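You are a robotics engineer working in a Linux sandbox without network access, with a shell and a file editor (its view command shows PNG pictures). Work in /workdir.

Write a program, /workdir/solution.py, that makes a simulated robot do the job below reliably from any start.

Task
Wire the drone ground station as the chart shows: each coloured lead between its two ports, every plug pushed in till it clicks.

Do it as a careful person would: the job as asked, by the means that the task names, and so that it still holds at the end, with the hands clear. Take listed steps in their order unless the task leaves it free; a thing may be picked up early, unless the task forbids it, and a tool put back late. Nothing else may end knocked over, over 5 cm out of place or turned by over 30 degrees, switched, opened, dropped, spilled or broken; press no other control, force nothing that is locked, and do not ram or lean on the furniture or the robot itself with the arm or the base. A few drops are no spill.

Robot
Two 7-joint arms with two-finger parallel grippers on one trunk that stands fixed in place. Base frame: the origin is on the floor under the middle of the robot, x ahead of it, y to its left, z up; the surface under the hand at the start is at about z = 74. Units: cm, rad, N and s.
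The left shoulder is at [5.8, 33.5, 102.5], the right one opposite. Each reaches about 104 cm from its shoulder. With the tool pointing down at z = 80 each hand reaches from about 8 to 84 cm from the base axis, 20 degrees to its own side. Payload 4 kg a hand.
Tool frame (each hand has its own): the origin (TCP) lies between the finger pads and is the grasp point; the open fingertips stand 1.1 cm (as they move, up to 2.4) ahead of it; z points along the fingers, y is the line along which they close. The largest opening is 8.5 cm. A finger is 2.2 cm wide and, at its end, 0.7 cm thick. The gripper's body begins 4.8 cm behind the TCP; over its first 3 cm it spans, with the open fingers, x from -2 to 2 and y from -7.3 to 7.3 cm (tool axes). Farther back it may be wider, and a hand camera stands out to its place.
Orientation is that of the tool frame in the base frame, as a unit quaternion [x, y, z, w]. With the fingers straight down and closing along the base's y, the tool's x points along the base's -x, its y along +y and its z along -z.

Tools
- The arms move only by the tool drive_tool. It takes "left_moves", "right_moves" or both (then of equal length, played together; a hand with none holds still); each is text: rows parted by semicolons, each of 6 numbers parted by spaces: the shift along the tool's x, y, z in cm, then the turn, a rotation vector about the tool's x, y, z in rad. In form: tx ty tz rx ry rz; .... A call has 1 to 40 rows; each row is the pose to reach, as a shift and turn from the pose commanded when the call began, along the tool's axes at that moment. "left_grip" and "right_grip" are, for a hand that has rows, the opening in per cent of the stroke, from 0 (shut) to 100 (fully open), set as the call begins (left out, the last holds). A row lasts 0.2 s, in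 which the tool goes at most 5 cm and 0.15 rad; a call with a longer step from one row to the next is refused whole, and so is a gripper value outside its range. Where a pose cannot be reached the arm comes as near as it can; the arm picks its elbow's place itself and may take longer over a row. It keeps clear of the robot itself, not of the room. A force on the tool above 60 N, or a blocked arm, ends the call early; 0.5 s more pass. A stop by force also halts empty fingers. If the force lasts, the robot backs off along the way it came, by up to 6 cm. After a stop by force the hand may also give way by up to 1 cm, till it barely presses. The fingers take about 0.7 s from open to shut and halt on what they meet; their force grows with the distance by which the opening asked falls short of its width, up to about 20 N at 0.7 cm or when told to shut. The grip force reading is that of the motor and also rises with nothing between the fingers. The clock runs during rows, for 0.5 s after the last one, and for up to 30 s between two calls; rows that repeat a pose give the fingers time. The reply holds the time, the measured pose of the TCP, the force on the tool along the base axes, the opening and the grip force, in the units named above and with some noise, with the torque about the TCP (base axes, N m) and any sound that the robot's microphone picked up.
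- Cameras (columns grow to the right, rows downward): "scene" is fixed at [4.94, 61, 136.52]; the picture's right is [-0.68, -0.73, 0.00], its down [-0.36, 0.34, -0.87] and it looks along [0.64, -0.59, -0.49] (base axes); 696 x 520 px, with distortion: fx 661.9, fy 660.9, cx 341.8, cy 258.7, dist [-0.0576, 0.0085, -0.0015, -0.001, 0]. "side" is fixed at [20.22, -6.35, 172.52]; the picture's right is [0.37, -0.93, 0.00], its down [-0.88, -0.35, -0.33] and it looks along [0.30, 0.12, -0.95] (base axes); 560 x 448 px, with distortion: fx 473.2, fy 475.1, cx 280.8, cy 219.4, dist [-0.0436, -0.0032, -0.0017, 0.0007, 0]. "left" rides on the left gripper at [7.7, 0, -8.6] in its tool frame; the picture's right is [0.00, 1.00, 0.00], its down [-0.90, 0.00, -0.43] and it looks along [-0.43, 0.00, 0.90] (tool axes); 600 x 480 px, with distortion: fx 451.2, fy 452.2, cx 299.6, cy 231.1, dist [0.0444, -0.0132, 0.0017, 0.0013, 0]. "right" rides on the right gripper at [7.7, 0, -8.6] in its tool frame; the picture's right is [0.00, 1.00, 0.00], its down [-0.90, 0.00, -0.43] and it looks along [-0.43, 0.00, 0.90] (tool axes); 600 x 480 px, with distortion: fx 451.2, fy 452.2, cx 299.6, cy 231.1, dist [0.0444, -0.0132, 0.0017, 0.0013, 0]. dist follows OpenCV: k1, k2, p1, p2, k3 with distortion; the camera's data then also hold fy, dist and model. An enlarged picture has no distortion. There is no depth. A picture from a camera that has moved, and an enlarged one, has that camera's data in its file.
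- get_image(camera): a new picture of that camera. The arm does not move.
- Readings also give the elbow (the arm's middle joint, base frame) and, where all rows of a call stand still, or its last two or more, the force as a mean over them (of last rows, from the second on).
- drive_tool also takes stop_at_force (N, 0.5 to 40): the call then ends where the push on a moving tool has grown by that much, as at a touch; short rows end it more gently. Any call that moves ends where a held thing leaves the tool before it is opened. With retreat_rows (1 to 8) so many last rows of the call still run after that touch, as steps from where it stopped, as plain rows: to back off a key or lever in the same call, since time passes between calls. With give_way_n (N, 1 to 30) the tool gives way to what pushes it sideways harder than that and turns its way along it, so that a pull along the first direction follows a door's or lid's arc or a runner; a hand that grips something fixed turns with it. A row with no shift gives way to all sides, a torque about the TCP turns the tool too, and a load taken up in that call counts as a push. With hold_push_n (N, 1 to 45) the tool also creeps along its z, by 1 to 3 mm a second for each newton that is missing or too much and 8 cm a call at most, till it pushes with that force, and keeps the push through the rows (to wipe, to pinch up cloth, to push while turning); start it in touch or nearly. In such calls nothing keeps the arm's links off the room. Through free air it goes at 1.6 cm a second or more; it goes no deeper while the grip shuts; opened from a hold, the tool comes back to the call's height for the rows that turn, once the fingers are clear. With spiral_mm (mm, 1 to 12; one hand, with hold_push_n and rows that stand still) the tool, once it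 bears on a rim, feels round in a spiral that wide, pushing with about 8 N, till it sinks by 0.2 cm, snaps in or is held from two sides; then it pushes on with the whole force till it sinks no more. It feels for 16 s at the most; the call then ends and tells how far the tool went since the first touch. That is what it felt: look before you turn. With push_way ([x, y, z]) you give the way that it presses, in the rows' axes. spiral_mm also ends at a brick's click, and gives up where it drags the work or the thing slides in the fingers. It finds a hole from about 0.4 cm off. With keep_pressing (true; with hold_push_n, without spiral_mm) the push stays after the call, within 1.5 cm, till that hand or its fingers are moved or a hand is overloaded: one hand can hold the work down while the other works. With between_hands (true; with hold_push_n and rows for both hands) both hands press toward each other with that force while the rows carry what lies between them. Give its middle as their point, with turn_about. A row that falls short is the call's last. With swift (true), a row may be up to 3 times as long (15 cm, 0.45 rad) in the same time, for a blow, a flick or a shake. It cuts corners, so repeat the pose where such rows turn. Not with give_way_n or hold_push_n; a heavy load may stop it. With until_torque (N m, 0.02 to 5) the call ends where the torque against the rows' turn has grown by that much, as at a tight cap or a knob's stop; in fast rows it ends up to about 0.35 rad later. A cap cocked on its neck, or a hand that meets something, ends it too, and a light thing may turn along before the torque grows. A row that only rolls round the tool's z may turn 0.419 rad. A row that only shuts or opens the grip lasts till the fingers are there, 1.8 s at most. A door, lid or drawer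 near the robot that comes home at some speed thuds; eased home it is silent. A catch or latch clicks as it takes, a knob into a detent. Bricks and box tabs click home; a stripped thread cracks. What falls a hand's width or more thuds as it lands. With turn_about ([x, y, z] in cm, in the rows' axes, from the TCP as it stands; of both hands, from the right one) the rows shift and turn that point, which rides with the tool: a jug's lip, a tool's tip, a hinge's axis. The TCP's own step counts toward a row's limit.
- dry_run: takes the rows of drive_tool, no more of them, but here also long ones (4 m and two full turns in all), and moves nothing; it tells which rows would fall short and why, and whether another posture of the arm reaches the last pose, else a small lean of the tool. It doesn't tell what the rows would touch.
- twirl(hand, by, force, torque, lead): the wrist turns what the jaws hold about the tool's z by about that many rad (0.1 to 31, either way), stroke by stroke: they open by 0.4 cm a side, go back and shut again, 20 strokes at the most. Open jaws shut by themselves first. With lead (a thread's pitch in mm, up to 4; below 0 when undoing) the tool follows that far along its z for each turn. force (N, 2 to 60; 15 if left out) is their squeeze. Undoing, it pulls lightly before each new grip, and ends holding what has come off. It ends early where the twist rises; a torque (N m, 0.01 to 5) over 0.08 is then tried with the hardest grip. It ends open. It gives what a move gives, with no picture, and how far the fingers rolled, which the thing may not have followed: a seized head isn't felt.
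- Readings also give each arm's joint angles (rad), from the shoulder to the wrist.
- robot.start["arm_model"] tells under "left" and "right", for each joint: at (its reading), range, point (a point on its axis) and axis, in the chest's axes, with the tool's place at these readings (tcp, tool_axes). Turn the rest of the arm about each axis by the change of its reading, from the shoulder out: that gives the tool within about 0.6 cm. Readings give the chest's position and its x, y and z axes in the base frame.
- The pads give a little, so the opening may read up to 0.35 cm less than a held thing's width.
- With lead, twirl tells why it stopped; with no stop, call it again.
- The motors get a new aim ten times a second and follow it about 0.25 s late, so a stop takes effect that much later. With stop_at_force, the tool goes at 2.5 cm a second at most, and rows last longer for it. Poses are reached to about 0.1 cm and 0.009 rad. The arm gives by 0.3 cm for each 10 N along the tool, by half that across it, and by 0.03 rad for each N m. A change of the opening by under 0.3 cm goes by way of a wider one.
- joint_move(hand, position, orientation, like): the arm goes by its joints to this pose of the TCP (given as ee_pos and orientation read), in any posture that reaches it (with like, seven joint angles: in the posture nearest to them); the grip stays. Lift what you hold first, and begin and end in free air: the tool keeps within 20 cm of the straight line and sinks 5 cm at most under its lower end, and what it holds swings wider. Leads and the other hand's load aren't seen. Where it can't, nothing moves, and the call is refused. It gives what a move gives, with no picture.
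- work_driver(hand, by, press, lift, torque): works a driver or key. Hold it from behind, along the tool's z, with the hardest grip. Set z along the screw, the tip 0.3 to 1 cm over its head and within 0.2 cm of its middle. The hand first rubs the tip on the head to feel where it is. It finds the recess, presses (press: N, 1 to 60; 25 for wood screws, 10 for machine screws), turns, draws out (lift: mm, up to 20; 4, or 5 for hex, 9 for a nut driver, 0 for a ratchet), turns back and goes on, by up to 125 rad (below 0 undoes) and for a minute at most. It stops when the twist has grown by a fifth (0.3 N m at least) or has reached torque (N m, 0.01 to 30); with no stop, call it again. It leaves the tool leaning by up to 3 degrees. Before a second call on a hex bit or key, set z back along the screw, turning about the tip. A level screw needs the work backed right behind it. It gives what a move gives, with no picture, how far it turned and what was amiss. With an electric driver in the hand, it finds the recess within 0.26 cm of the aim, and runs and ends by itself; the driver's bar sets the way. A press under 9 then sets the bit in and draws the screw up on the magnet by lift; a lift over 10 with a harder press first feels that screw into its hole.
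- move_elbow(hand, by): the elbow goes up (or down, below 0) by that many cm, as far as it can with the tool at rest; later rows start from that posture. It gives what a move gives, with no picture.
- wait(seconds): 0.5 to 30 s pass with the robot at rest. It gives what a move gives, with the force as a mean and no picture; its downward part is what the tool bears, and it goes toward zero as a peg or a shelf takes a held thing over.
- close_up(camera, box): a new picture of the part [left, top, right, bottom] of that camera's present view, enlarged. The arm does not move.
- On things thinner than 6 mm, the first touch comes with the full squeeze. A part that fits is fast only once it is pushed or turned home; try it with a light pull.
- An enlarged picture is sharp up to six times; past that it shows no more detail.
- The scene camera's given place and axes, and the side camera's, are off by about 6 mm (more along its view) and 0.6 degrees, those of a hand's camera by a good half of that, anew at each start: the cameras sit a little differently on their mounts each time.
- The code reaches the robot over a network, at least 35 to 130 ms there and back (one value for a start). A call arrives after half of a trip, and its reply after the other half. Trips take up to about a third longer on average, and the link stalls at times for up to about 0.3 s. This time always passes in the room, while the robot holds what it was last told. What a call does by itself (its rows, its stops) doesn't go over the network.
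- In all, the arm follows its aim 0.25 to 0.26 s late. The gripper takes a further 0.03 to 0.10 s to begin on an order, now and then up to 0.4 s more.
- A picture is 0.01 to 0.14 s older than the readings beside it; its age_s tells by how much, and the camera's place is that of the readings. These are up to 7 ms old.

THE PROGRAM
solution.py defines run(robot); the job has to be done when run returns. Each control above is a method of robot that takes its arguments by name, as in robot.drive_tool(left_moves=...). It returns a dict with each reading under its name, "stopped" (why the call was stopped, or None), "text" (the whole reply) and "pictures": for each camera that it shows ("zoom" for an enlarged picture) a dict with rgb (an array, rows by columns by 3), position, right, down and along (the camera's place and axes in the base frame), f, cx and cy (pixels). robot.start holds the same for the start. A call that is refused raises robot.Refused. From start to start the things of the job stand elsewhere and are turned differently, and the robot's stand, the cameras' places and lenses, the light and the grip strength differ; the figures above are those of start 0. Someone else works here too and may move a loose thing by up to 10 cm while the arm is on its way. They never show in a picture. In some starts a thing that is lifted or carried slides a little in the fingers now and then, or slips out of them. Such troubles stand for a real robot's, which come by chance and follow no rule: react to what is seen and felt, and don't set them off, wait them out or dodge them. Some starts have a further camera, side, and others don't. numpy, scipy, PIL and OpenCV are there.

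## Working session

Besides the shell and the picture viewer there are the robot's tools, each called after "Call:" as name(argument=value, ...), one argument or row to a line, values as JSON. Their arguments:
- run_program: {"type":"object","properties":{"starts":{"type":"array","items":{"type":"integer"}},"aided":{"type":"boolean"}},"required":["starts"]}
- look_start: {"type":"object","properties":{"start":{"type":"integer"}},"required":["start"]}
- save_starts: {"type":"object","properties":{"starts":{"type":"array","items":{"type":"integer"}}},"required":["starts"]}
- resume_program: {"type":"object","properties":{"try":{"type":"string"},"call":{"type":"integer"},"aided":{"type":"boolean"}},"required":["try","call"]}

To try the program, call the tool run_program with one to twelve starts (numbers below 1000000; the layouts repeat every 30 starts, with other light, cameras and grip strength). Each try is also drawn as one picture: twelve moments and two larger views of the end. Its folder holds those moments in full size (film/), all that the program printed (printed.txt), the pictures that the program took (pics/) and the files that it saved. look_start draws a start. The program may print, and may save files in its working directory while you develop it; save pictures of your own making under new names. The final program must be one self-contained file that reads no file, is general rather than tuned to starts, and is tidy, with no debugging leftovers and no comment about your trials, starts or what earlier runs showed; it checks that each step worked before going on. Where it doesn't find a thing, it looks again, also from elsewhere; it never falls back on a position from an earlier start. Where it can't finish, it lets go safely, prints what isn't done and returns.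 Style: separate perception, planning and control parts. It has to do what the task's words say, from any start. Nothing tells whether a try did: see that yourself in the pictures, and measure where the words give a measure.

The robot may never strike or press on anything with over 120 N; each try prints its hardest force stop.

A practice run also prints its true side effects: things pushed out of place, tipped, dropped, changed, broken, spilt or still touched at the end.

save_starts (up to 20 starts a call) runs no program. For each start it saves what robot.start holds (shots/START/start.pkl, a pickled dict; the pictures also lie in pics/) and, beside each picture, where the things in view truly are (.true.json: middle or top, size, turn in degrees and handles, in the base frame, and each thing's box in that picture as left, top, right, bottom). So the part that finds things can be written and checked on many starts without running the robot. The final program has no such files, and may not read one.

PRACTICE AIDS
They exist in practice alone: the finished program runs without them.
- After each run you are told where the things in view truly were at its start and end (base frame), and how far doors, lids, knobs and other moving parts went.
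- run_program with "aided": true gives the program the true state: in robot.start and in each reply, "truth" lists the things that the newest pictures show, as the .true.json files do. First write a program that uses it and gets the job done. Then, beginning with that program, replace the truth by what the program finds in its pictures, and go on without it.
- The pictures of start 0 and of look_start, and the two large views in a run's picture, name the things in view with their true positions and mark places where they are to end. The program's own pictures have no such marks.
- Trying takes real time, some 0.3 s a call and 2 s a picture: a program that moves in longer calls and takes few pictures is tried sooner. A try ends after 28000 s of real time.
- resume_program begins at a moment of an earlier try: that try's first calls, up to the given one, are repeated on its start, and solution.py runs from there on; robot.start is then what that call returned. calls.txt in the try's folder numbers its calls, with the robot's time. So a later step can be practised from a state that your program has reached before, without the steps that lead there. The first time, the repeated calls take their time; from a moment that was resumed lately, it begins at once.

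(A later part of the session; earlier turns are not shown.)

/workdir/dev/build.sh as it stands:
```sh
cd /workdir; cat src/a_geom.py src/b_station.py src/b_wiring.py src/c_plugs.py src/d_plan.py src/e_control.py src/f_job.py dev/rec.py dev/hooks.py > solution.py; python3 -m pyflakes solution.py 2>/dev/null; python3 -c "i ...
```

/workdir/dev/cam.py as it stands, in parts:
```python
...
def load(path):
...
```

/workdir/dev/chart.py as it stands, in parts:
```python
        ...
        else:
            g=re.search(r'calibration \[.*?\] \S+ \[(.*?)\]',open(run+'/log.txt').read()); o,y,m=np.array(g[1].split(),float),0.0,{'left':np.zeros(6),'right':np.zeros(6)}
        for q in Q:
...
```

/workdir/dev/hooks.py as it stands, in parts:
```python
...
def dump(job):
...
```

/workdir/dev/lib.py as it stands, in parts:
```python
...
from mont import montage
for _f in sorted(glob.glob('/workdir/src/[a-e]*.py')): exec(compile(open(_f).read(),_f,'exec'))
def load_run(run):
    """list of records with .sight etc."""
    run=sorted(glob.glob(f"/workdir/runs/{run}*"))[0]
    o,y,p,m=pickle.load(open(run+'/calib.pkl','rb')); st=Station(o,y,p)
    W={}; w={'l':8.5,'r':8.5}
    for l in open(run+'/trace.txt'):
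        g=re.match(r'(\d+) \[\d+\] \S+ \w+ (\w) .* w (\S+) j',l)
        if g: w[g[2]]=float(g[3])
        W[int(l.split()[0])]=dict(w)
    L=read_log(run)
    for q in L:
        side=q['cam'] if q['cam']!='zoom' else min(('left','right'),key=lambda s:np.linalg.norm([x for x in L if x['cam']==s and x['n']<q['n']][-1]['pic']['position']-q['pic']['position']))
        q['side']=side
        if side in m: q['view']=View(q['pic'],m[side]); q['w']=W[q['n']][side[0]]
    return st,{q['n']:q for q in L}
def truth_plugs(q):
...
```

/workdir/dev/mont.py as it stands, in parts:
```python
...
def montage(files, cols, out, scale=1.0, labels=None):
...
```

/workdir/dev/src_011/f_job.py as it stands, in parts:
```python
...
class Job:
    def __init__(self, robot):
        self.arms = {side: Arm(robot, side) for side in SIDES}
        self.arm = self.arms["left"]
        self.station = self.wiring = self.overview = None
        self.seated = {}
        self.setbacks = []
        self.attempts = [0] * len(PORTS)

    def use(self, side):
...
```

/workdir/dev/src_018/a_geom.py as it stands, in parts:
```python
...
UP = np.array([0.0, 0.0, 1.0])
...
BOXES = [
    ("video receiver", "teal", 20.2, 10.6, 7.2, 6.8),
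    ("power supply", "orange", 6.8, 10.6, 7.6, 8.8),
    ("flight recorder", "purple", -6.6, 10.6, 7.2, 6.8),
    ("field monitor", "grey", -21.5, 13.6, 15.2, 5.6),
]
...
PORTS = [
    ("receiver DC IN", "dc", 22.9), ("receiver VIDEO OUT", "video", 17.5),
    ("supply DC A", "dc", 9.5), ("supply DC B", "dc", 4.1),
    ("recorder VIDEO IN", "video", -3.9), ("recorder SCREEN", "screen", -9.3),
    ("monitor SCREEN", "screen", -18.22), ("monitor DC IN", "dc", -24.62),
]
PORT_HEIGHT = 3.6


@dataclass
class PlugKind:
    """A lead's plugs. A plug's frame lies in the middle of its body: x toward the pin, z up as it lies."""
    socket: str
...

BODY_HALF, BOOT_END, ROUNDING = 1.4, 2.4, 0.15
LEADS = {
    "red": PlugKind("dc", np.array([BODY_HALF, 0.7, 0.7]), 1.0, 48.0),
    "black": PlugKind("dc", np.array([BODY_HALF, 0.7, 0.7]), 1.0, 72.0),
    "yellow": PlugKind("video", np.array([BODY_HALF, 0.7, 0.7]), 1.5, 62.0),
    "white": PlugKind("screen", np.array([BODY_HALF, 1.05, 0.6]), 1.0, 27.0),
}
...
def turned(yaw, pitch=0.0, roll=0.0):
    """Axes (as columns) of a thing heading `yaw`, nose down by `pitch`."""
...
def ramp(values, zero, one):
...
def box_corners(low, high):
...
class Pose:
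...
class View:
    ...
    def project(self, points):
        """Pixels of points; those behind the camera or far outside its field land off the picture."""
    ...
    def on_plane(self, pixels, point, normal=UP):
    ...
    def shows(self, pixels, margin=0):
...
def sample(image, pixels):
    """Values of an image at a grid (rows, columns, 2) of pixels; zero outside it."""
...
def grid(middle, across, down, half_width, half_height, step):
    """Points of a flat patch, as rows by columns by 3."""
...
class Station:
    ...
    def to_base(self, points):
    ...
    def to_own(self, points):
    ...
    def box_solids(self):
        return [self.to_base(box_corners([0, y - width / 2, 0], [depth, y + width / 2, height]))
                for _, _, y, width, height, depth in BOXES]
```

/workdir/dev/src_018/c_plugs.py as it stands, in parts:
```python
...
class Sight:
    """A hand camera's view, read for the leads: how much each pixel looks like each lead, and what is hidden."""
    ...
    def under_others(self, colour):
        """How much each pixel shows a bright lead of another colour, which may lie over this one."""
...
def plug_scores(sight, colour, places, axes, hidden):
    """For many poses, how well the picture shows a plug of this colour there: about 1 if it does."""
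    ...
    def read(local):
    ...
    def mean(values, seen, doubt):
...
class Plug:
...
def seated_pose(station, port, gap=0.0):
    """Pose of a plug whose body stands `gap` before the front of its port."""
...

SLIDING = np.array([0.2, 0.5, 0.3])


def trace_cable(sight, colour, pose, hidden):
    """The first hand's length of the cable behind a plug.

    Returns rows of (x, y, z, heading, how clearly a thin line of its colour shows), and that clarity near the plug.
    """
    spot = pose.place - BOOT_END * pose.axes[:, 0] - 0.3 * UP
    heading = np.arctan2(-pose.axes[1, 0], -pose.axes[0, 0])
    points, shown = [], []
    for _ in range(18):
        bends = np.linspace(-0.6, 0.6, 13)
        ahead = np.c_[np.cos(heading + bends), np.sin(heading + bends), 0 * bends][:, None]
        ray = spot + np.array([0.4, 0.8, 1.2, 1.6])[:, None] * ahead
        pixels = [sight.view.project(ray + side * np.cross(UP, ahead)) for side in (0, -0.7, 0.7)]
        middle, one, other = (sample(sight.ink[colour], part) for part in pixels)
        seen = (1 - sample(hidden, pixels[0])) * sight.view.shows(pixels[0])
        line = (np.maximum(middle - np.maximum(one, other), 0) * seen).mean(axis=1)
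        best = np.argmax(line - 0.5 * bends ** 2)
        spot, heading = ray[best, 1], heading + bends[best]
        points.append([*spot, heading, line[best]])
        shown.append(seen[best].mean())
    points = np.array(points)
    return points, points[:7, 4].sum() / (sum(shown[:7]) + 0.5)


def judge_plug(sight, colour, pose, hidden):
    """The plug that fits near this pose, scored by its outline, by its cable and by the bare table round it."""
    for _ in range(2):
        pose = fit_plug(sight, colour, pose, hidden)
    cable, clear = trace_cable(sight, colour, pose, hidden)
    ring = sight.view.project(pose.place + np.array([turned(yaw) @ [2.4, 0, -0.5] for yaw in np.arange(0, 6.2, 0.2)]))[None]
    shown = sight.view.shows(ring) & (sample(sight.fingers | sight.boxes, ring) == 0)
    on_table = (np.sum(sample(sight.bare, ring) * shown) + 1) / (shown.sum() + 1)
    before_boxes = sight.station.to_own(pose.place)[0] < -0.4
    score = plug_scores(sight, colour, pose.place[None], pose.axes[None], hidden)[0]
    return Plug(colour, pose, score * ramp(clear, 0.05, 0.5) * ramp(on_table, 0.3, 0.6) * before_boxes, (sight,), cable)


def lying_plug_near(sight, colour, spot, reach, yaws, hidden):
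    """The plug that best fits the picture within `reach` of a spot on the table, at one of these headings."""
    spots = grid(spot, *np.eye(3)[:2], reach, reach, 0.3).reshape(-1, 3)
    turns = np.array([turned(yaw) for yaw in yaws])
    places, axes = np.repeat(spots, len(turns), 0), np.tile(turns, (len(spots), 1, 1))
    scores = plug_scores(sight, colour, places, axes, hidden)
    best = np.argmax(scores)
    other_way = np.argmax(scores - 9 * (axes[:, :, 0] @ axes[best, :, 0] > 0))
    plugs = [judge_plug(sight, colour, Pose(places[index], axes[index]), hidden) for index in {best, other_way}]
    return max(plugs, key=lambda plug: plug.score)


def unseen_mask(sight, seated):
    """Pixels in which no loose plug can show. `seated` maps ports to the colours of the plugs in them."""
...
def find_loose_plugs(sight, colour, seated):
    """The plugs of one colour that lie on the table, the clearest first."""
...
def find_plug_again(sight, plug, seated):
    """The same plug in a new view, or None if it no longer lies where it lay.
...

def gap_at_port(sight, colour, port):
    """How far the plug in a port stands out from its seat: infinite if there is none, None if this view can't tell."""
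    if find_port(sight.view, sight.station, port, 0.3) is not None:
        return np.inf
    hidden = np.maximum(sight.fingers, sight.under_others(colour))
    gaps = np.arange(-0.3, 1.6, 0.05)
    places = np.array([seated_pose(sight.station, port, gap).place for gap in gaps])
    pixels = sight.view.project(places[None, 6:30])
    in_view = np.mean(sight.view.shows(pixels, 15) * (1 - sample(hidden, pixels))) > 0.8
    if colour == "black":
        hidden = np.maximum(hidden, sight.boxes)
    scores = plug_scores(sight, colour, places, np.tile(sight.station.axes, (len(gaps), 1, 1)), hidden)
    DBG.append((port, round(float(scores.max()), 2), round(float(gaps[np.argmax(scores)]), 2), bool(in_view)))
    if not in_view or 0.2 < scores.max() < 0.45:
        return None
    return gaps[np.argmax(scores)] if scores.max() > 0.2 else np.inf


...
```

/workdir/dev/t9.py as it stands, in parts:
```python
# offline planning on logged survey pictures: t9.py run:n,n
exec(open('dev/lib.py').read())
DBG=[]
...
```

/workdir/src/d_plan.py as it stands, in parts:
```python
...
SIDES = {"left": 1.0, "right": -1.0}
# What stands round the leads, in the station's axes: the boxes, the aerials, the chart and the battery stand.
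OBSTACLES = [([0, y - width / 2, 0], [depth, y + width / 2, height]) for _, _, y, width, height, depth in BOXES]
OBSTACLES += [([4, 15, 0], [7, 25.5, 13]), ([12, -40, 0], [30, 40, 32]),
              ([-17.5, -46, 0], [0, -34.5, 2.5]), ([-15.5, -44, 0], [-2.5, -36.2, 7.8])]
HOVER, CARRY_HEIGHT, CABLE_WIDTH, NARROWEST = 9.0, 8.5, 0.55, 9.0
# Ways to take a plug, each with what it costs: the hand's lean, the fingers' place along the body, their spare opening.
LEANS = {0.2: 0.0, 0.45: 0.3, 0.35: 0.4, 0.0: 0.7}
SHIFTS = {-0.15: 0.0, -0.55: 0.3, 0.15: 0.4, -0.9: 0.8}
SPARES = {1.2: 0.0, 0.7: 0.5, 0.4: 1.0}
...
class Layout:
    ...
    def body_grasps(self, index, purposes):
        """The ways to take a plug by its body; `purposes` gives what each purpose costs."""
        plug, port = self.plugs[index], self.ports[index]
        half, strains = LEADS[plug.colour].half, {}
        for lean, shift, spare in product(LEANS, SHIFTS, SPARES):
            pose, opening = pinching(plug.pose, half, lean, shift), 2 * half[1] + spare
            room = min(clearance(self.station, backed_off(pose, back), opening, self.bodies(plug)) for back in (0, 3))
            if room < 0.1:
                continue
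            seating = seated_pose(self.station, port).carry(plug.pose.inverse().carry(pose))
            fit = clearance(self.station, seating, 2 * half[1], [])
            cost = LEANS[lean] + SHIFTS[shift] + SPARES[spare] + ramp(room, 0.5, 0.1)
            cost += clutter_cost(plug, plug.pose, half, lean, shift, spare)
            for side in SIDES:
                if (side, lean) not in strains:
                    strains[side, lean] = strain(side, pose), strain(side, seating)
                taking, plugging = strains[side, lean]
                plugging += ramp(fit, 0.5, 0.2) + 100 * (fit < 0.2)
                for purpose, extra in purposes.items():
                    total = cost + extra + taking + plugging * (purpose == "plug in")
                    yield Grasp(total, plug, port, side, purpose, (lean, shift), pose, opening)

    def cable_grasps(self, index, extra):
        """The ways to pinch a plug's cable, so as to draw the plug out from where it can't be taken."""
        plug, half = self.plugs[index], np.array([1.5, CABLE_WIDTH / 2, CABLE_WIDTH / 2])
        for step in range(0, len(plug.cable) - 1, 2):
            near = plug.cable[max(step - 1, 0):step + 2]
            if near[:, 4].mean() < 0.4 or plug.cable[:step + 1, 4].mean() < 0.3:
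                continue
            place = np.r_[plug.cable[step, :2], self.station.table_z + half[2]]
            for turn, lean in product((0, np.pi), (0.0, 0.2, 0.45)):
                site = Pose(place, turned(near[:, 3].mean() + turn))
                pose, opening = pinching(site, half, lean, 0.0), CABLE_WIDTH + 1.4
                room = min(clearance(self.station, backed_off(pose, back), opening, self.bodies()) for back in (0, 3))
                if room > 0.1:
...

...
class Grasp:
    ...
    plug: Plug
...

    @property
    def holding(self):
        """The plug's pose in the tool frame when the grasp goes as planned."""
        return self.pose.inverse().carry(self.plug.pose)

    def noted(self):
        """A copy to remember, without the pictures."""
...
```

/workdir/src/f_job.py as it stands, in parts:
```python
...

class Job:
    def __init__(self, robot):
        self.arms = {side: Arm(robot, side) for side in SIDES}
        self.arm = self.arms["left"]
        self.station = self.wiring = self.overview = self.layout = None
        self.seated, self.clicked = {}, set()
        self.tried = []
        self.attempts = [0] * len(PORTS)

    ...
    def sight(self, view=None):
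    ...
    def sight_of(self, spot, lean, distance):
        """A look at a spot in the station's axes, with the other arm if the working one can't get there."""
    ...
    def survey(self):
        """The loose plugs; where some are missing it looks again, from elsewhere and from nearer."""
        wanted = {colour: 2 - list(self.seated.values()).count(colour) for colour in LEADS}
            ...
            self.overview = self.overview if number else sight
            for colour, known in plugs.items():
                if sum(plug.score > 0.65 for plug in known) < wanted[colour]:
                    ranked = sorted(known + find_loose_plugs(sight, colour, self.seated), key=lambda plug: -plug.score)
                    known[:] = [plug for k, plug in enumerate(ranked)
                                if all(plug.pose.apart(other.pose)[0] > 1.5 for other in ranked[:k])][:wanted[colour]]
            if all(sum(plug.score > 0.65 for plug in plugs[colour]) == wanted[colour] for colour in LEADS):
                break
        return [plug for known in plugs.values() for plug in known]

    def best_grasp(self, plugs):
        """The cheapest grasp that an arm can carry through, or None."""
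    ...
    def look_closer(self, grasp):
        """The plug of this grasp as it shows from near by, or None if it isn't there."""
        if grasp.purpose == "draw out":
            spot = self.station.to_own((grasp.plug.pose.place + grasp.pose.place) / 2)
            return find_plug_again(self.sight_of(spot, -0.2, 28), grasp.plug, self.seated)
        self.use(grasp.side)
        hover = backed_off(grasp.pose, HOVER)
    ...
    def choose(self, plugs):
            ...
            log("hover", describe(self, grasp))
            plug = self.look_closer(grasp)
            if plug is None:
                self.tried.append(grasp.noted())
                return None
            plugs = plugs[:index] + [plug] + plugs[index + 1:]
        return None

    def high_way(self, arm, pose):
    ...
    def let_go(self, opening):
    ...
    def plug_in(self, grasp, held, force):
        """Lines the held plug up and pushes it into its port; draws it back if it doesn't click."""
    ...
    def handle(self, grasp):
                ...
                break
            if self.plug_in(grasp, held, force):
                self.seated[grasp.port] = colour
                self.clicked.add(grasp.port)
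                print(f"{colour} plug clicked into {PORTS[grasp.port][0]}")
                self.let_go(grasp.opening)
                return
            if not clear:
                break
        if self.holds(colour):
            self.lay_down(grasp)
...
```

View /workdir/dev/m.png

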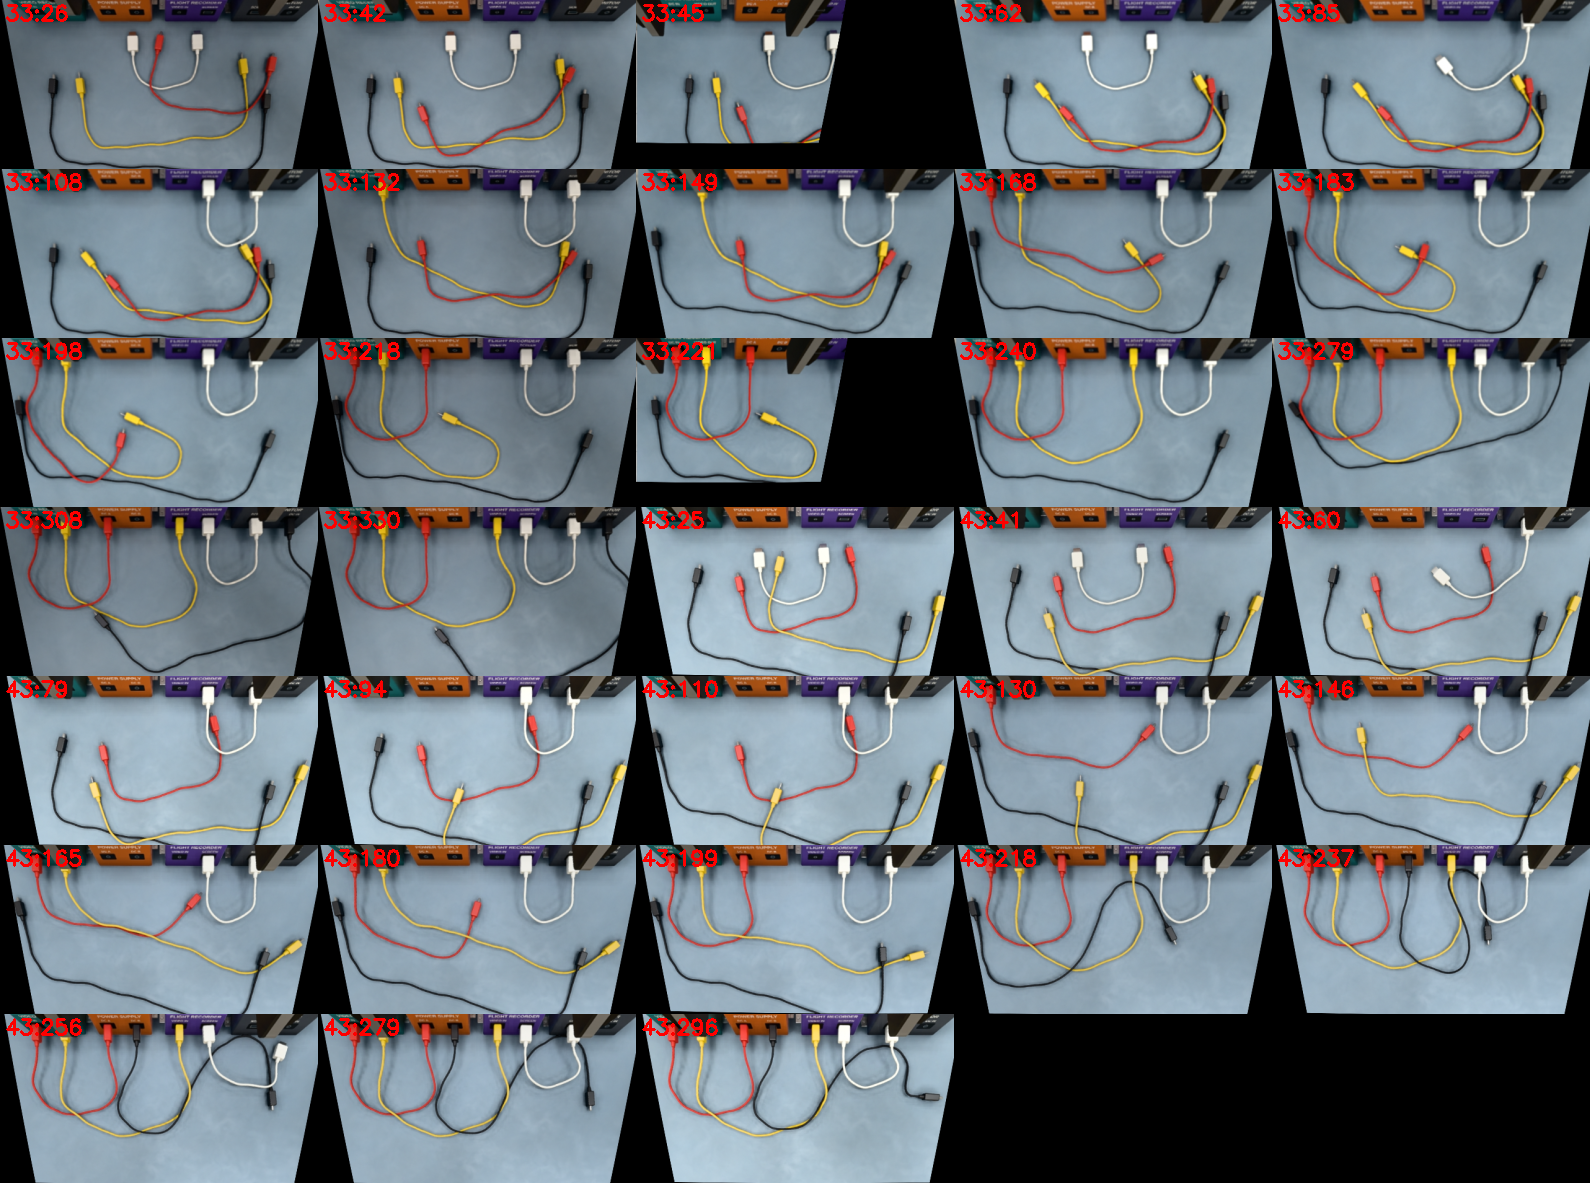

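```bash
cd /workdir; cat > dev/det.py <<'E'
# detection regression on logged survey pictures: det.py out.pkl runs...
exec(open(os.environ.get('LIB','dev/lib.py')).read()) if 0 else None
E
cat > dev/det.py <<'E'
# detection regression on logged first survey views: det.py srcdir out.pkl every runs...
import sys
exec(open('dev/lib.py').read().replace('/workdir/src/','/workdir/'+sys.argv[1]+'/'))
DBG=[]; out={}; k=0; t0=time.process_time(); cpu=0
for pat in sys.argv[4:]:
  for run in sorted(glob.glob(f'runs/{pat}*')):
    if not os.path.exists(run+'/calib.pkl'): continue
    st,L=load_run(os.path.basename(run)); prev=-9
    for n,q in L.items():
        if 'survey' in q['by'] and 'view' in q and q.get('truth'):
            first=n-prev>4; prev=n
            if not first: continue
            k+=1
            if k%int(sys.argv[3]): continue
            s=Sight(q['view'],st,q['w']); T=truth_plugs(q)
            seated={j:c for c,p in T for j in range(8) if np.linalg.norm(seated_pose(st,j).place-p.place)<0.6}
            loose=[(c,p) for c,p in T if all(np.linalg.norm(seated_pose(st,j).place-p.place)>0.6 for j in range(8))]
            t=time.process_time()
            F=[p for c in LEADS if list(seated.values()).count(c)<2 for p in find_loose_plugs(s,c,seated)]
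            cpu+=time.process_time()-t
            for i,(c,p) in enumerate(loose):
                m=[f for f in F if f.colour==c and np.linalg.norm((f.pose.place-p.place)[:2])<1.3]
                out[(os.path.basename(run),n,i)]=(c,st.to_own(p.place).round(1),max([f.score for f in m],default=0))
            for i,f in enumerate(F):
                if not any(f.colour==c and np.linalg.norm((f.pose.place-p.place)[:2])<1.3 for c,p in loose):
                    out[(os.path.basename(run),n,'false',i)]=(f.colour,st.to_own(f.pose.place).round(1),f.score)
pickle.dump(out,open(sys.argv[2],'wb'))
tr=np.array([v[2] for k_,v in out.items() if len(k_)==3]); fa=[(k_,v) for k_,v in out.items() if len(k_)==4]
print('true',len(tr),'missed',(tr==0).sum(),'weak',((tr>0)&(tr<0.65)).sum(),'false',len(fa),'cpu',round(cpu))
E
(python3 dev/det.py dev/src_018 dev/det_old.pkl 2 017_start 018_start > dev/det_old.txt 2>&1 &)
python3 - <<'E'
p='src/c_plugs.py'; s=open(p).read()
a=s.index('def trace_cable'); b=s.index('def judge_plug')
s=s[:a]+'''def trace_cable(sight, colour, pose, hidden, length):
    """The cable behind a plug as far as it shows, up to this length.

    Many courses are followed at once, so that one of them finds the cable again where it comes out from
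    under something. Returns rows of (x, y, heading, how clearly a thin line of its colour shows, how well seen).
    """
    view, level = sight.view, sight.station.table_z + CABLE_WIDTH / 2
    boot = view.on_plane(view.project(pose.place - BOOT_END * pose.axes[:, 0] - 0.3 * UP), level * UP)
    courses = np.array([[[*boot[:2], np.arctan2(-pose.axes[1, 0], -pose.axes[0, 0]), 0, 0]]])
    totals, best, best_total = np.zeros(1), None, -np.inf
    for count in range(1, round(length / CABLE_STEP) + 1):
        parents, bends = (part.ravel() for part in np.meshgrid(np.arange(len(courses)), np.linspace(-0.6, 0.6, 9)))
        last = courses[parents, -1]
        headings = last[:, 2] + bends
        ahead = np.c_[np.cos(headings), np.sin(headings), 0 * headings][:, None]
        rays = np.c_[last[:, :2], 0 * bends + level][:, None] + np.array([[0.5], [1.0]]) * CABLE_STEP * ahead
        pixels = view.project(np.concatenate([rays + side * np.cross(UP, ahead) for side in (0, -0.7, 0.7)], 1))
        middle, one, other = np.split(sample(sight.ink[colour], pixels), 3, axis=1)
        seen = (1 - sample(hidden, pixels[:, :2])) * view.shows(pixels[:, :2])
        line = (np.maximum(middle - np.maximum(one, other), 0) * seen).mean(axis=1)
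        rows = np.c_[rays[:, 1, :2], headings, line, seen.mean(axis=1)]
        retraced = np.linalg.norm(courses[parents, :-3, :2] - rows[:, None, :2], axis=2).min(axis=1, initial=9) < 0.6
        totals = totals[parents] + line * ~retraced - 0.1 - 0.25 * rows[:, 4] - 0.7 * bends ** 2
        order = np.argsort(-totals)
        _, distinct = np.unique(np.round(rows[order, :3] / 0.3) @ [1e6, 1e3, 1], return_index=True)
        keep = order[np.sort(distinct)[:60]]
        courses, totals = np.concatenate([courses[parents[keep]], rows[keep, None]], axis=1), totals[keep]
        if count <= NEAR_STEPS or totals[0] > best_total:
            best, best_total = courses[0, 1:], totals[0]
        elif totals[0] < best_total - 3:
            break
    return best


'''+s[b:]
def rep(a,b):
    global s
    assert s.count(a)==1,(s.count(a),a)
    s=s.replace(a,b)
rep('''SLIDING = np.array([0.2, 0.5, 0.3])
''','''SLIDING = np.array([0.2, 0.5, 0.3])
CABLE_STEP, NEAR_STEPS, CABLE_REACH = 0.8, 7, 22.0
''')
rep('''    cable, clear = trace_cable(sight, colour, pose, hidden)
''','''    cable = trace_cable(sight, colour, pose, hidden, NEAR_STEPS * CABLE_STEP)
    clear = cable[:, 3].sum() / (cable[:, 4].sum() + 0.5)
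''')
rep('''    return max(plugs, key=lambda plug: plug.score)
''','''    plug = max(plugs, key=lambda plug: plug.score)
    return replace(plug, cable=trace_cable(sight, colour, plug.pose, hidden, CABLE_REACH)) if plug.score > 0.45 else plug
''')
open(p,'w').write(s)
p='src/a_geom.py'; s=open(p).read()
rep("BODY_HALF, BOOT_END, ROUNDING = 1.4, 2.4, 0.15","BODY_HALF, BOOT_END, ROUNDING, CABLE_WIDTH = 1.4, 2.4, 0.15, 0.55")
open(p,'w').write(s)
p='src/d_plan.py'; s=open(p).read()
rep("HOVER, CARRY_HEIGHT, CABLE_WIDTH, NARROWEST = 9.0, 8.5, 0.55, 9.0","HOVER, CARRY_HEIGHT, NARROWEST = 9.0, 8.5, 9.0")
rep('''            if near[:, 4].mean() < 0.4 or plug.cable[:step + 1, 4].mean() < 0.3:
''','''            if near[:, 3].mean() < 0.4:
''')
rep("turned(near[:, 3].mean() + turn)","turned(near[:, 2].mean() + turn)")
open(p,'w').write(s)
E
cat > dev/t12.py <<'E'
# draw traces: t12.py cols scale run:n,n
exec(open('dev/lib.py').read())
DBG=[]; ims=[]; lab=[]
for a in sys.argv[3:]:
    run,ns=a.split(':'); st,L=load_run(run)
    for n in map(int,ns.split(',')):
        q=L[n]; s=Sight(q['view'],st,q['w']); T=truth_plugs(q)
        seated={k:c for c,p in T for k in range(8) if np.linalg.norm(seated_pose(st,k).place-p.place)<0.6}
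        im=cv2.resize(s.view.rgb[...,::-1],None,fx=2,fy=2,interpolation=cv2.INTER_CUBIC)
        t=time.time()
        for c in LEADS:
            want=2-list(seated.values()).count(c)
            pl=find_loose_plugs(s,c,seated)[:want] if want else []
            if 'find_lost_end' in globals() and (len(pl)<want or os.environ.get('DROP')):
                if os.environ.get('DROP'): pl=pl[:max(want-1,0)]
                known=[p.pose for p in pl]+[seated_pose(st,k) for k,v in seated.items() if v==c]
                if len(known)==1:
                    e=find_lost_end(s,c,known[0],seated); pl=[e] if e else []
            for p in pl:
                cv2.circle(im,tuple((2*s.view.project(p.pose.place)).astype(int)),14,(0,255,0) if p.score>0 else (255,0,255),2)
                for r in p.cable: cv2.circle(im,tuple((2*s.view.project(np.r_[r[:2],st.table_z+0.27])).astype(int)),3,(0,255,0) if r[3]>0.4 else (255,0,255),-1)
        ims.append(im[200:]); lab.append(f'{run[-2:]}:{n} {time.time()-t:.1f}s')
montage(ims,int(sys.argv[1]),'dev/m.png',float(sys.argv[2]),lab)
E
python3 dev/t12.py 3 0.45 017_start24:86,182,242 018_start43:199,237,256 018_start33:85,168,279
```

```text
(no output)
```

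View /workdir/dev/m.png

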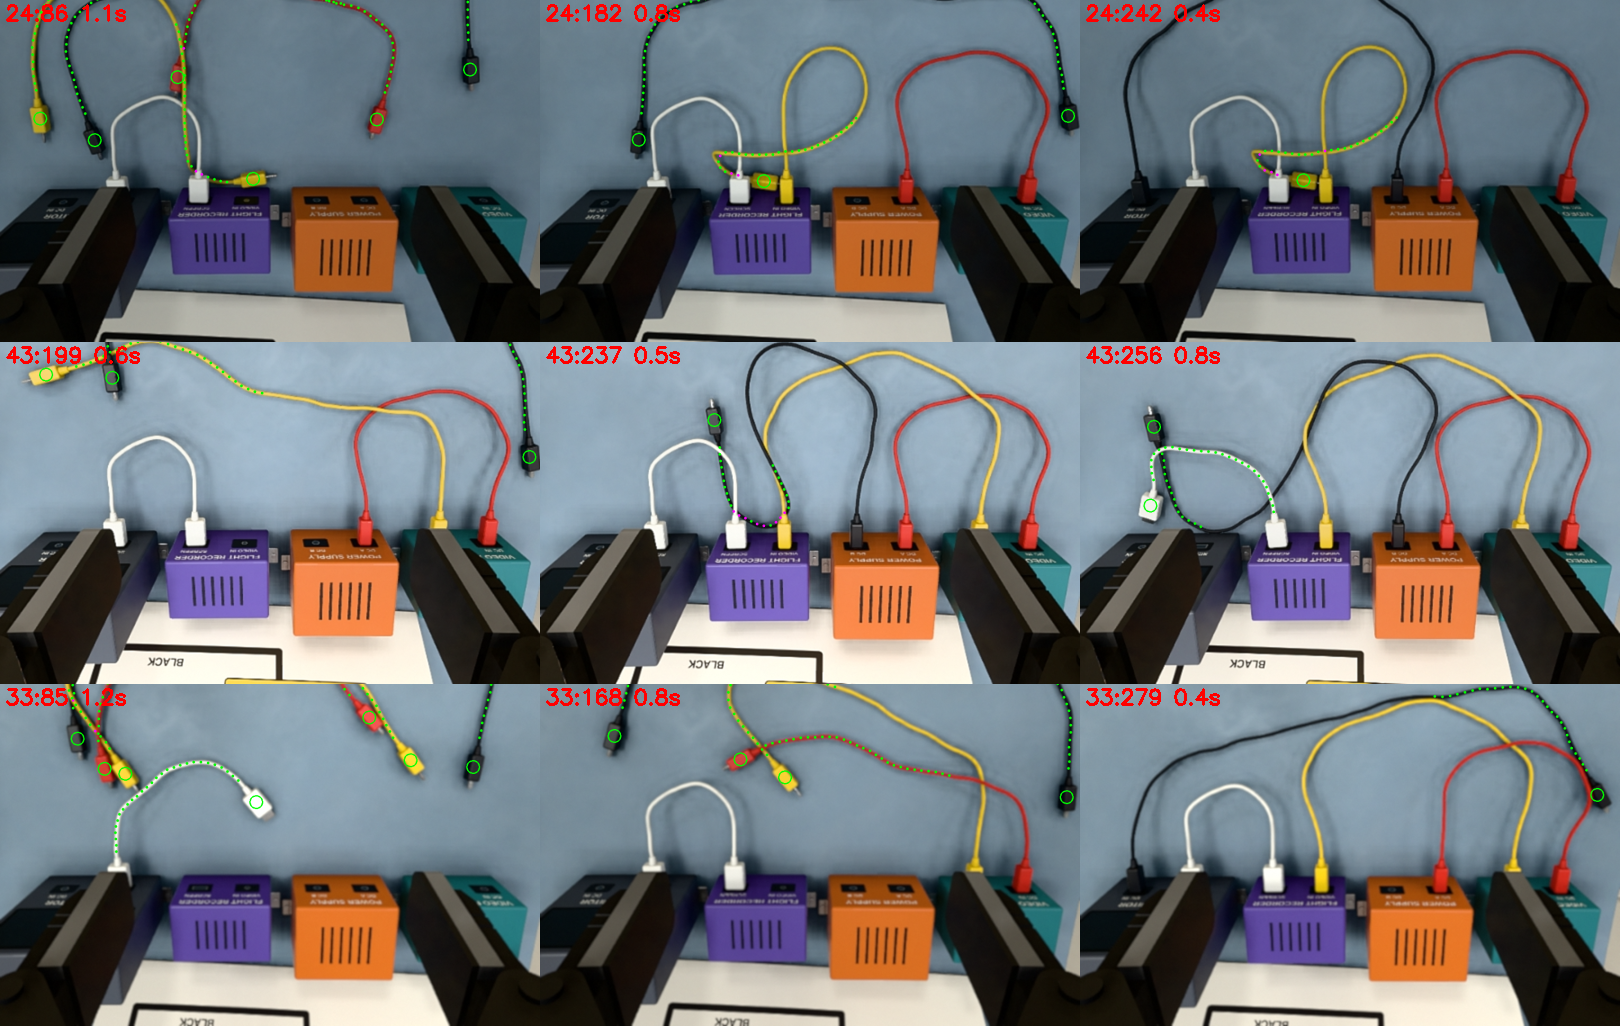

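```bash
cd /workdir; python3 - <<'E'
def rep(a,b):
    global s
    assert s.count(a)==1,(s.count(a),a)
    s=s.replace(a,b)
p='src/c_plugs.py'; s=open(p).read()
rep('''def gap_at_port(''','''def find_lost_end(sight, colour, other_end, seated):
    """A guess at a plug that doesn't show: where its cable, followed from the other end, is last seen; or None."""
    hidden = np.maximum(unseen_mask(sight, seated), sight.under_others(colour))
    cable = trace_cable(sight, colour, other_end, hidden, LEADS[colour].length)
    backward = cable[:round(SLACK_LEFT / CABLE_STEP):-1] + [0, 0, np.pi, 0, 0]
    if len(backward) < 3:
        return None
    axes = turned(cable[-1, 2])
    place = np.r_[cable[-1, :2], sight.station.table_z + LEADS[colour].half[2]] + BOOT_END * axes[:, 0]
    return Plug(colour, Pose(place, axes), 0.0, (sight,), backward[:round(CABLE_REACH / CABLE_STEP)])


def gap_at_port(''')
rep('''CABLE_STEP, NEAR_STEPS, CABLE_REACH = 0.8, 7, 22.0
''','''# A cable is followed in steps, to a hand's reach behind its plug but not into the last part before its other end.
CABLE_STEP, NEAR_STEPS, CABLE_REACH, SLACK_LEFT = 0.8, 7, 22.0, 11.0
''')
rep('''    return replace(plug, cable=trace_cable(sight, colour, plug.pose, hidden, CABLE_REACH)) if plug.score > 0.45 else plug
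''','''    if plug.score > 0.45:
        length = min(CABLE_REACH, LEADS[colour].length - 2 * BOOT_END - SLACK_LEFT)
        plug.cable = trace_cable(sight, colour, plug.pose, hidden, length)
    return plug
''')
rep('''    @property
    def heading(self):''','''    @property
    def is_guess(self):
        return self.score == 0

    @property
    def heading(self):''')
open(p,'w').write(s)
p='src/d_plan.py'; s=open(p).read()
rep('''        half, strains = LEADS[plug.colour].half, {}
        for lean, shift, spare in product(LEANS, SHIFTS, SPARES):''','''        half, strains = LEADS[plug.colour].half, {}
        for lean, shift, spare in () if plug.is_guess else product(LEANS, SHIFTS, SPARES):''')
open(p,'w').write(s)
p='src/f_job.py'; s=open(p).read()
rep('''                break
        return [plug for known in plugs.values() for plug in known]
''','''                break
        for colour, known in plugs.items():
            ends = [plug.pose for plug in known]
            ends += [seated_pose(self.station, port) for port in self.seated if self.seated[port] == colour]
            guess = find_lost_end(self.overview, colour, ends[0], self.seated) if len(ends) == 1 else None
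            known += [guess] if guess else []
        return [plug for known in plugs.values() for plug in known]
''')
rep('''        """The loose plugs; where some are missing it looks again, from elsewhere and from nearer."""''','''        """The loose plugs; where some are missing it looks again from elsewhere, and at last follows their cables."""''')
rep('''            plug = self.look_closer(grasp)
            if plug is None:
                self.tried.append(grasp.noted())
                return None
''','''            plug = self.look_closer(grasp)
            if plug is None and grasp.plug.is_guess:
                return grasp
            if plug is None:
                self.tried.append(grasp.noted())
                return None
''')
open(p,'w').write(s)
E
DROP=1 python3 dev/t12.py 3 0.45 017_start17:79,134 017_start24:242 017_start3:99,166 018_start43:237,256 018_start33:85,279; cat dev/det_old.txt
```

```text
(no output)
```

View /workdir/dev/m.png

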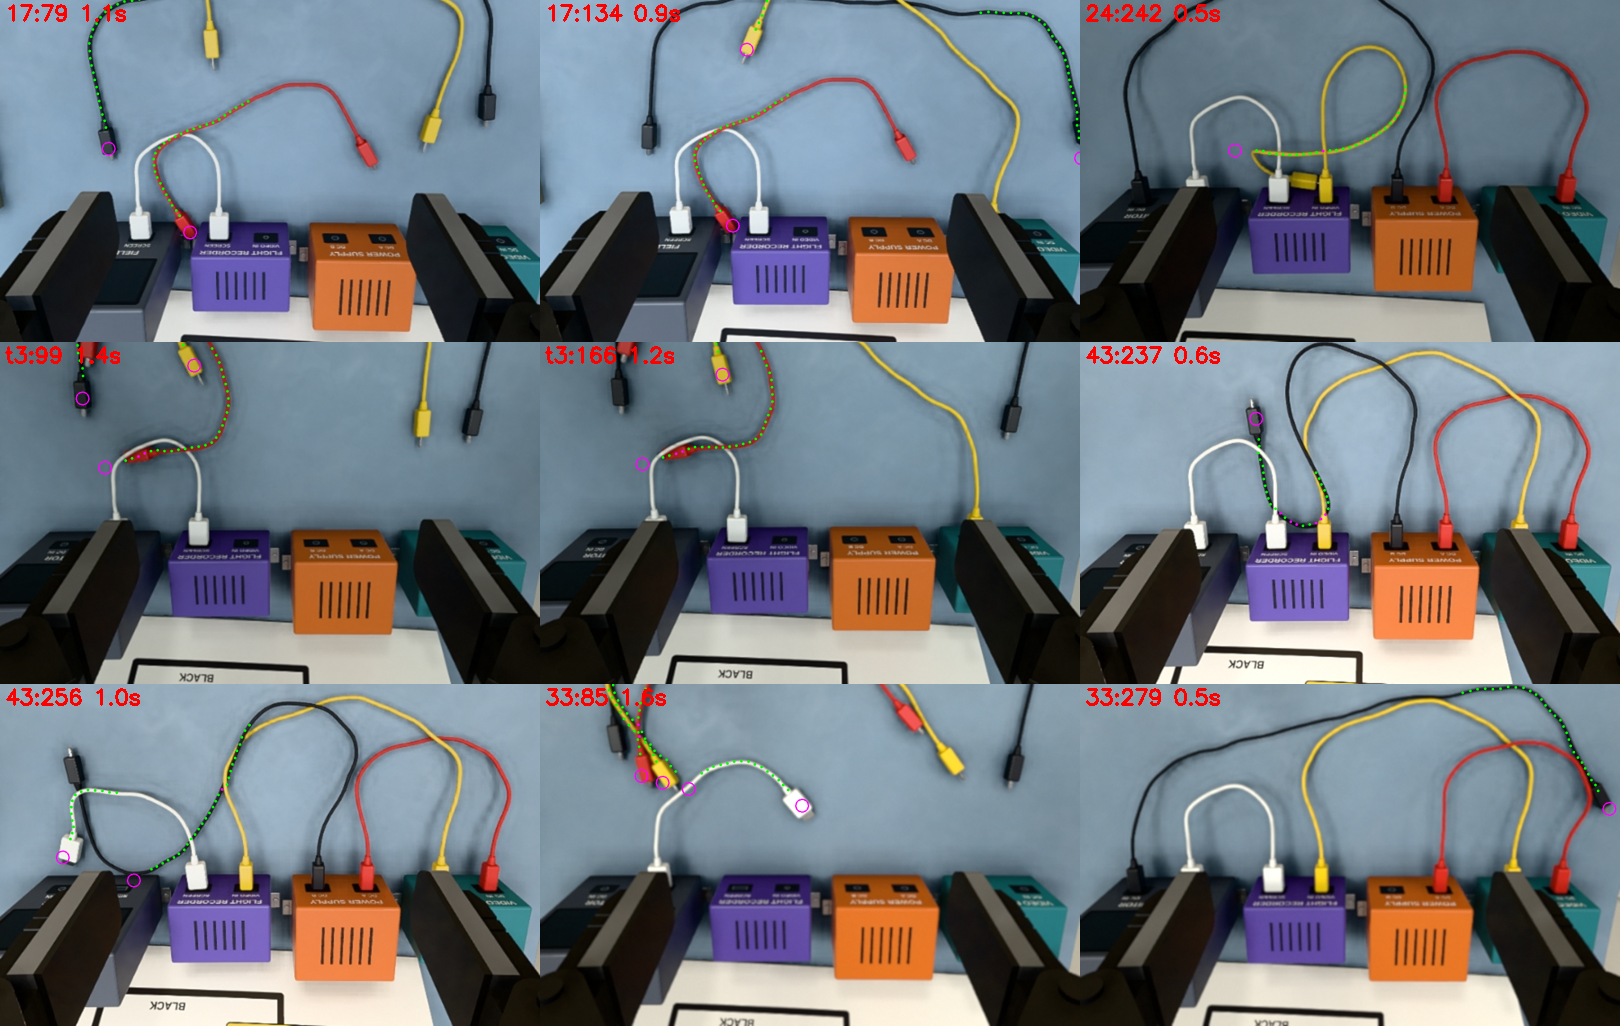

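```bash
cd /workdir; python3 dev/det.py src dev/det_new.pkl 2 017_start 018_start; cat dev/det_old.txt; python3 - <<'E'
import pickle
a=pickle.load(open('/workdir/dev/det_old.pkl','rb')); b=pickle.load(open('/workdir/dev/det_new.pkl','rb'))
for k in sorted(set(a)|set(b),key=str):
    x,y=a.get(k),b.get(k)
    if len(k)==4 or abs(x[2]-y[2])>0.15 or y[2]==0: print(k,x and (x[0],x[1].tolist(),round(float(x[2]),2)),y and round(float(y[2]),2), '' if x else y[:2])
E
echo; for w in 'push again' 'lost' 'pick failed' 'push 2. False'; do echo "$w: $(grep -c "$w" runs/01[2-8]*/log.txt | grep -v ':0' | tr '\n' ' ' | sed 's#runs/##g; s#/log.txt##g')"; done; grep -h 'push again' runs/01*/log.txt
```

```text
true 659 missed 5 weak 22 false 9 cpu 128
true 659 missed 7 weak 20 false 6 cpu 109
('017_start13', 196, 'false', 1) ('black', [-16.5, -7.1, 0.7], 0.57) 0.57 
('017_start14', 60, 'false', 4) None 0.66 ('black', array([ -3.3, -36.4,   0.7]))
('017_start17', 134, 0) ('black', [-11.4, 27.8, 0.7], 0.0) 0.0 
('017_start17', 134, 4) ('red', [0.3, -13.7, 0.7], 0.0) 0.0 
('017_start17', 187, 0) ('black', [-11.4, 27.8, 0.7], 0.0) 0.0 
('017_start17', 79, 5) ('red', [0.3, -13.7, 0.7], 0.0) 0.0 
('017_start28', 25, 'false', 4) ('black', [-23.0, -9.4, 0.7], 0.45) 0.45 
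('017_start29', 98, 'false', 4) None 0.46 ('black', array([-20.3,  -0. ,   0.7]))
('017_start3', 227, 3) ('red', [-9.8, -16.2, 1.0], 0.0) 0.63 
('017_start3', 287, 3) ('red', [-9.8, -16.2, 1.0], 0.0) 0.64 
('017_start3', 421, 'false', 3) ('black', [-17.0, -19.7, 0.7], 0.55) 0.55 
('017_start3', 500, 'false', 2) ('black', [-19.9, -29.7, 0.7], 0.52) 0.52 
('018_start37', 166, 'false', 2) ('black', [-25.1, -5.0, 0.7], 0.47) 0.47 
('018_start37', 97, 'false', 4) ('black', [-23.6, -3.5, 0.7], 0.55) 0.55 
('018_start43', 237, 'false', 1) None 0.5 ('black', array([-0.5, -7.5,  0.7]))
('018_start47', 107, 4) ('red', [0.2, -13.8, 0.7], 0.0) 0.0 

push again: 
lost: 013_start5:1 015_start5:1 
pick failed: 013_start18:1 014_start24:1 015_start23:2 015_start6:2 016_start13:1 016_start23:1 017_start3:1 
push 2. False: 012_start4:2 012_start5:1 013_start17:1 013_start19:2 014_start21:1 014_start27:1 015_start17:2 015_start29:1 
#184 t=295 push again 7 0.9499999999999997 1.41 False
```

```bash
cd /workdir; python3 - <<'E'
def rep(a,b):
    global s
    assert s.count(a)==1,(s.count(a),a)
    s=s.replace(a,b)
p='src/d_plan.py'; s=open(p).read()
rep('''# What stands round the leads, in the station's axes: the boxes, the aerials, the chart and the battery stand.
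OBSTACLES = [([0, y - width / 2, 0], [depth, y + width / 2, height]) for _, _, y, width, height, depth in BOXES]
OBSTACLES += [([4, 15, 0], [7, 25.5, 13]), ([12, -40, 0], [30, 40, 32]),
              ([-17.5, -46, 0], [0, -34.5, 2.5]), ([-15.5, -44, 0], [-2.5, -36.2, 7.8])]
''','')
open(p,'w').write(s)
p='src/a_geom.py'; s=open(p).read()
rep('''PORT_HEIGHT = 3.6
''','''PORT_HEIGHT = 3.6
# What stands round the leads, in the station's axes: the boxes, the aerials, the chart and the battery stand.
OBSTACLES = [([0, y - width / 2, 0], [depth, y + width / 2, height]) for _, _, y, width, height, depth in BOXES]
OBSTACLES += [([4, 15, 0], [7, 25.5, 13]), ([12, -40, 0], [30, 40, 32]),
              ([-17.5, -46, 0], [0, -34.5, 2.5]), ([-15.5, -44, 0], [-2.5, -36.2, 7.8])]
''')
rep('''        return [self.to_base(box_corners([0, y - width / 2, 0], [depth, y + width / 2, height]))
                for _, _, y, width, height, depth in BOXES]
''','''        return [self.to_base(box_corners(low, high)) for low, high in OBSTACLES[:len(BOXES)]]

    def is_open_ground(self, place):
        """Whether a place lies before the boxes and clear of what stands there."""
        own = self.to_own(place)
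        return own[0] < -0.4 and not any(np.all((own > low) & (own < high)) for low, high in OBSTACLES)

''')
open(p,'w').write(s)
p='src/c_plugs.py'; s=open(p).read()
rep('''    before_boxes = sight.station.to_own(pose.place)[0] < -0.4
    score = plug_scores(sight, colour, pose.place[None], pose.axes[None], hidden)[0]
    return Plug(colour, pose, score * ramp(clear, 0.05, 0.5) * ramp(on_table, 0.3, 0.6) * before_boxes, (sight,), cable)
''','''    score = plug_scores(sight, colour, pose.place[None], pose.axes[None], hidden)[0]
    score *= ramp(clear, 0.05, 0.5) * ramp(on_table, 0.3, 0.6) * sight.station.is_open_ground(pose.place)
    return Plug(colour, pose, score, (sight,), cable)
''')
rep('''def gap_at_port(''','''def cable_shows(sight, plug):
    """Whether a plug's cable still lies about where it was traced."""
    course = np.c_[plug.cable[:, :2], np.full(len(plug.cable), sight.station.table_z + CABLE_WIDTH / 2)]
    around = grid(np.zeros(3), *np.eye(3)[:2], 0.4, 0.4, 0.4).reshape(-1, 3)
    return sample(sight.ink[plug.colour], sight.view.project(course[:, None] + around)).max(axis=1).mean() > 0.4


def gap_at_port(''')
open(p,'w').write(s)
p='src/f_job.py'; s=open(p).read()
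rep('''            if plug is None and grasp.plug.is_guess:
                return grasp
''','')
rep('''            spot = self.station.to_own((grasp.plug.pose.place + grasp.pose.place) / 2)
            return find_plug_again(self.sight_of(spot, -0.2, 28), grasp.plug, self.seated)
''','''            sight = self.sight_of(self.station.to_own((grasp.plug.pose.place + grasp.pose.place) / 2), -0.2, 28)
            plug = find_plug_again(sight, grasp.plug, self.seated)
            return grasp.plug if plug is None and cable_shows(sight, grasp.plug) else plug
''')
rep('''        self.seated, self.clicked = {}, set()
        self.tried = []
''','''        self.seated = {}
        self.entered, self.home = set(), set()
        self.tried = []
''')
rep('''class Job:
    def __init__''','''class Job:
    """Takes the plugs to their ports one by one, and looks afresh before each.

    `seated` maps ports to the colours of the plugs in them. `entered` holds the ports that a plug was left in at
    some time, and `home` those whose plug clicked or would go no farther.
    """

    def __init__''')
rep('''            if self.plug_in(grasp, held, force):
                self.seated[grasp.port] = colour
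                self.clicked.add(grasp.port)
                print(f"{colour} plug clicked into {PORTS[grasp.port][0]}")
                self.let_go(grasp.opening)
                return
            if not clear:
                break
''','''            if self.plug_in(grasp, held, force):
                self.seated[grasp.port] = colour
                print(f"{colour} plug clicked into {PORTS[grasp.port][0]}")
                self.let_go(grasp.opening)
                return
            if not clear:
                break
''')
open(p,'w').write(s)
E
grep -n 'clicked\|entered\|home\|heard_pop' src/f_job.py src/e_control.py
```

```text
src/f_job.py:12:    `seated` maps ports to the colours of the plugs in them. `entered` holds the ports that a plug was left in at
src/f_job.py:13:    some time, and `home` those whose plug clicked or would go no farther.
src/f_job.py:21:        self.entered, self.home = set(), set()
src/f_job.py:237:    def push_home(self, force):
src/f_job.py:252:        clicked = self.push_home(force)
src/f_job.py:253:        log("push", force, clicked, round((self.before_port(grasp.port, held, 0, 0).place - arm.pose.place) @ inward, 2), arm.force)
src/f_job.py:254:        if not clicked:
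src/f_job.py:256:        return clicked
src/f_job.py:298:                print(f"{colour} plug clicked into {PORTS[grasp.port][0]}")
src/f_job.py:310:        """Takes a plug that has come loose in its port and pushes it home again."""
src/f_job.py:319:        log("push again", port, gap, arm.width, self.holds(colour) and self.push_home(24))
src/f_job.py:323:        """Looks at the ports whose plugs have clicked; pushes in those that stand out and forgets those that are gone."""
src/f_job.py:325:            arm.heard_pop = False
src/f_job.py:329:            doubtful = [port for port in self.clicked if 0.45 < gaps.get(port, 1.0) < np.inf]
src/f_job.py:336:        self.seated = {port: self.wiring[port] for port in self.clicked
src/f_job.py:356:            if len(self.seated) == len(PORTS) or idle == 2 or any(arm.heard_pop for arm in self.arms.values()):
src/e_control.py:15:        self.heard_pop = False
src/e_control.py:29:        self.heard_pop |= "pop" in self.sounds
```

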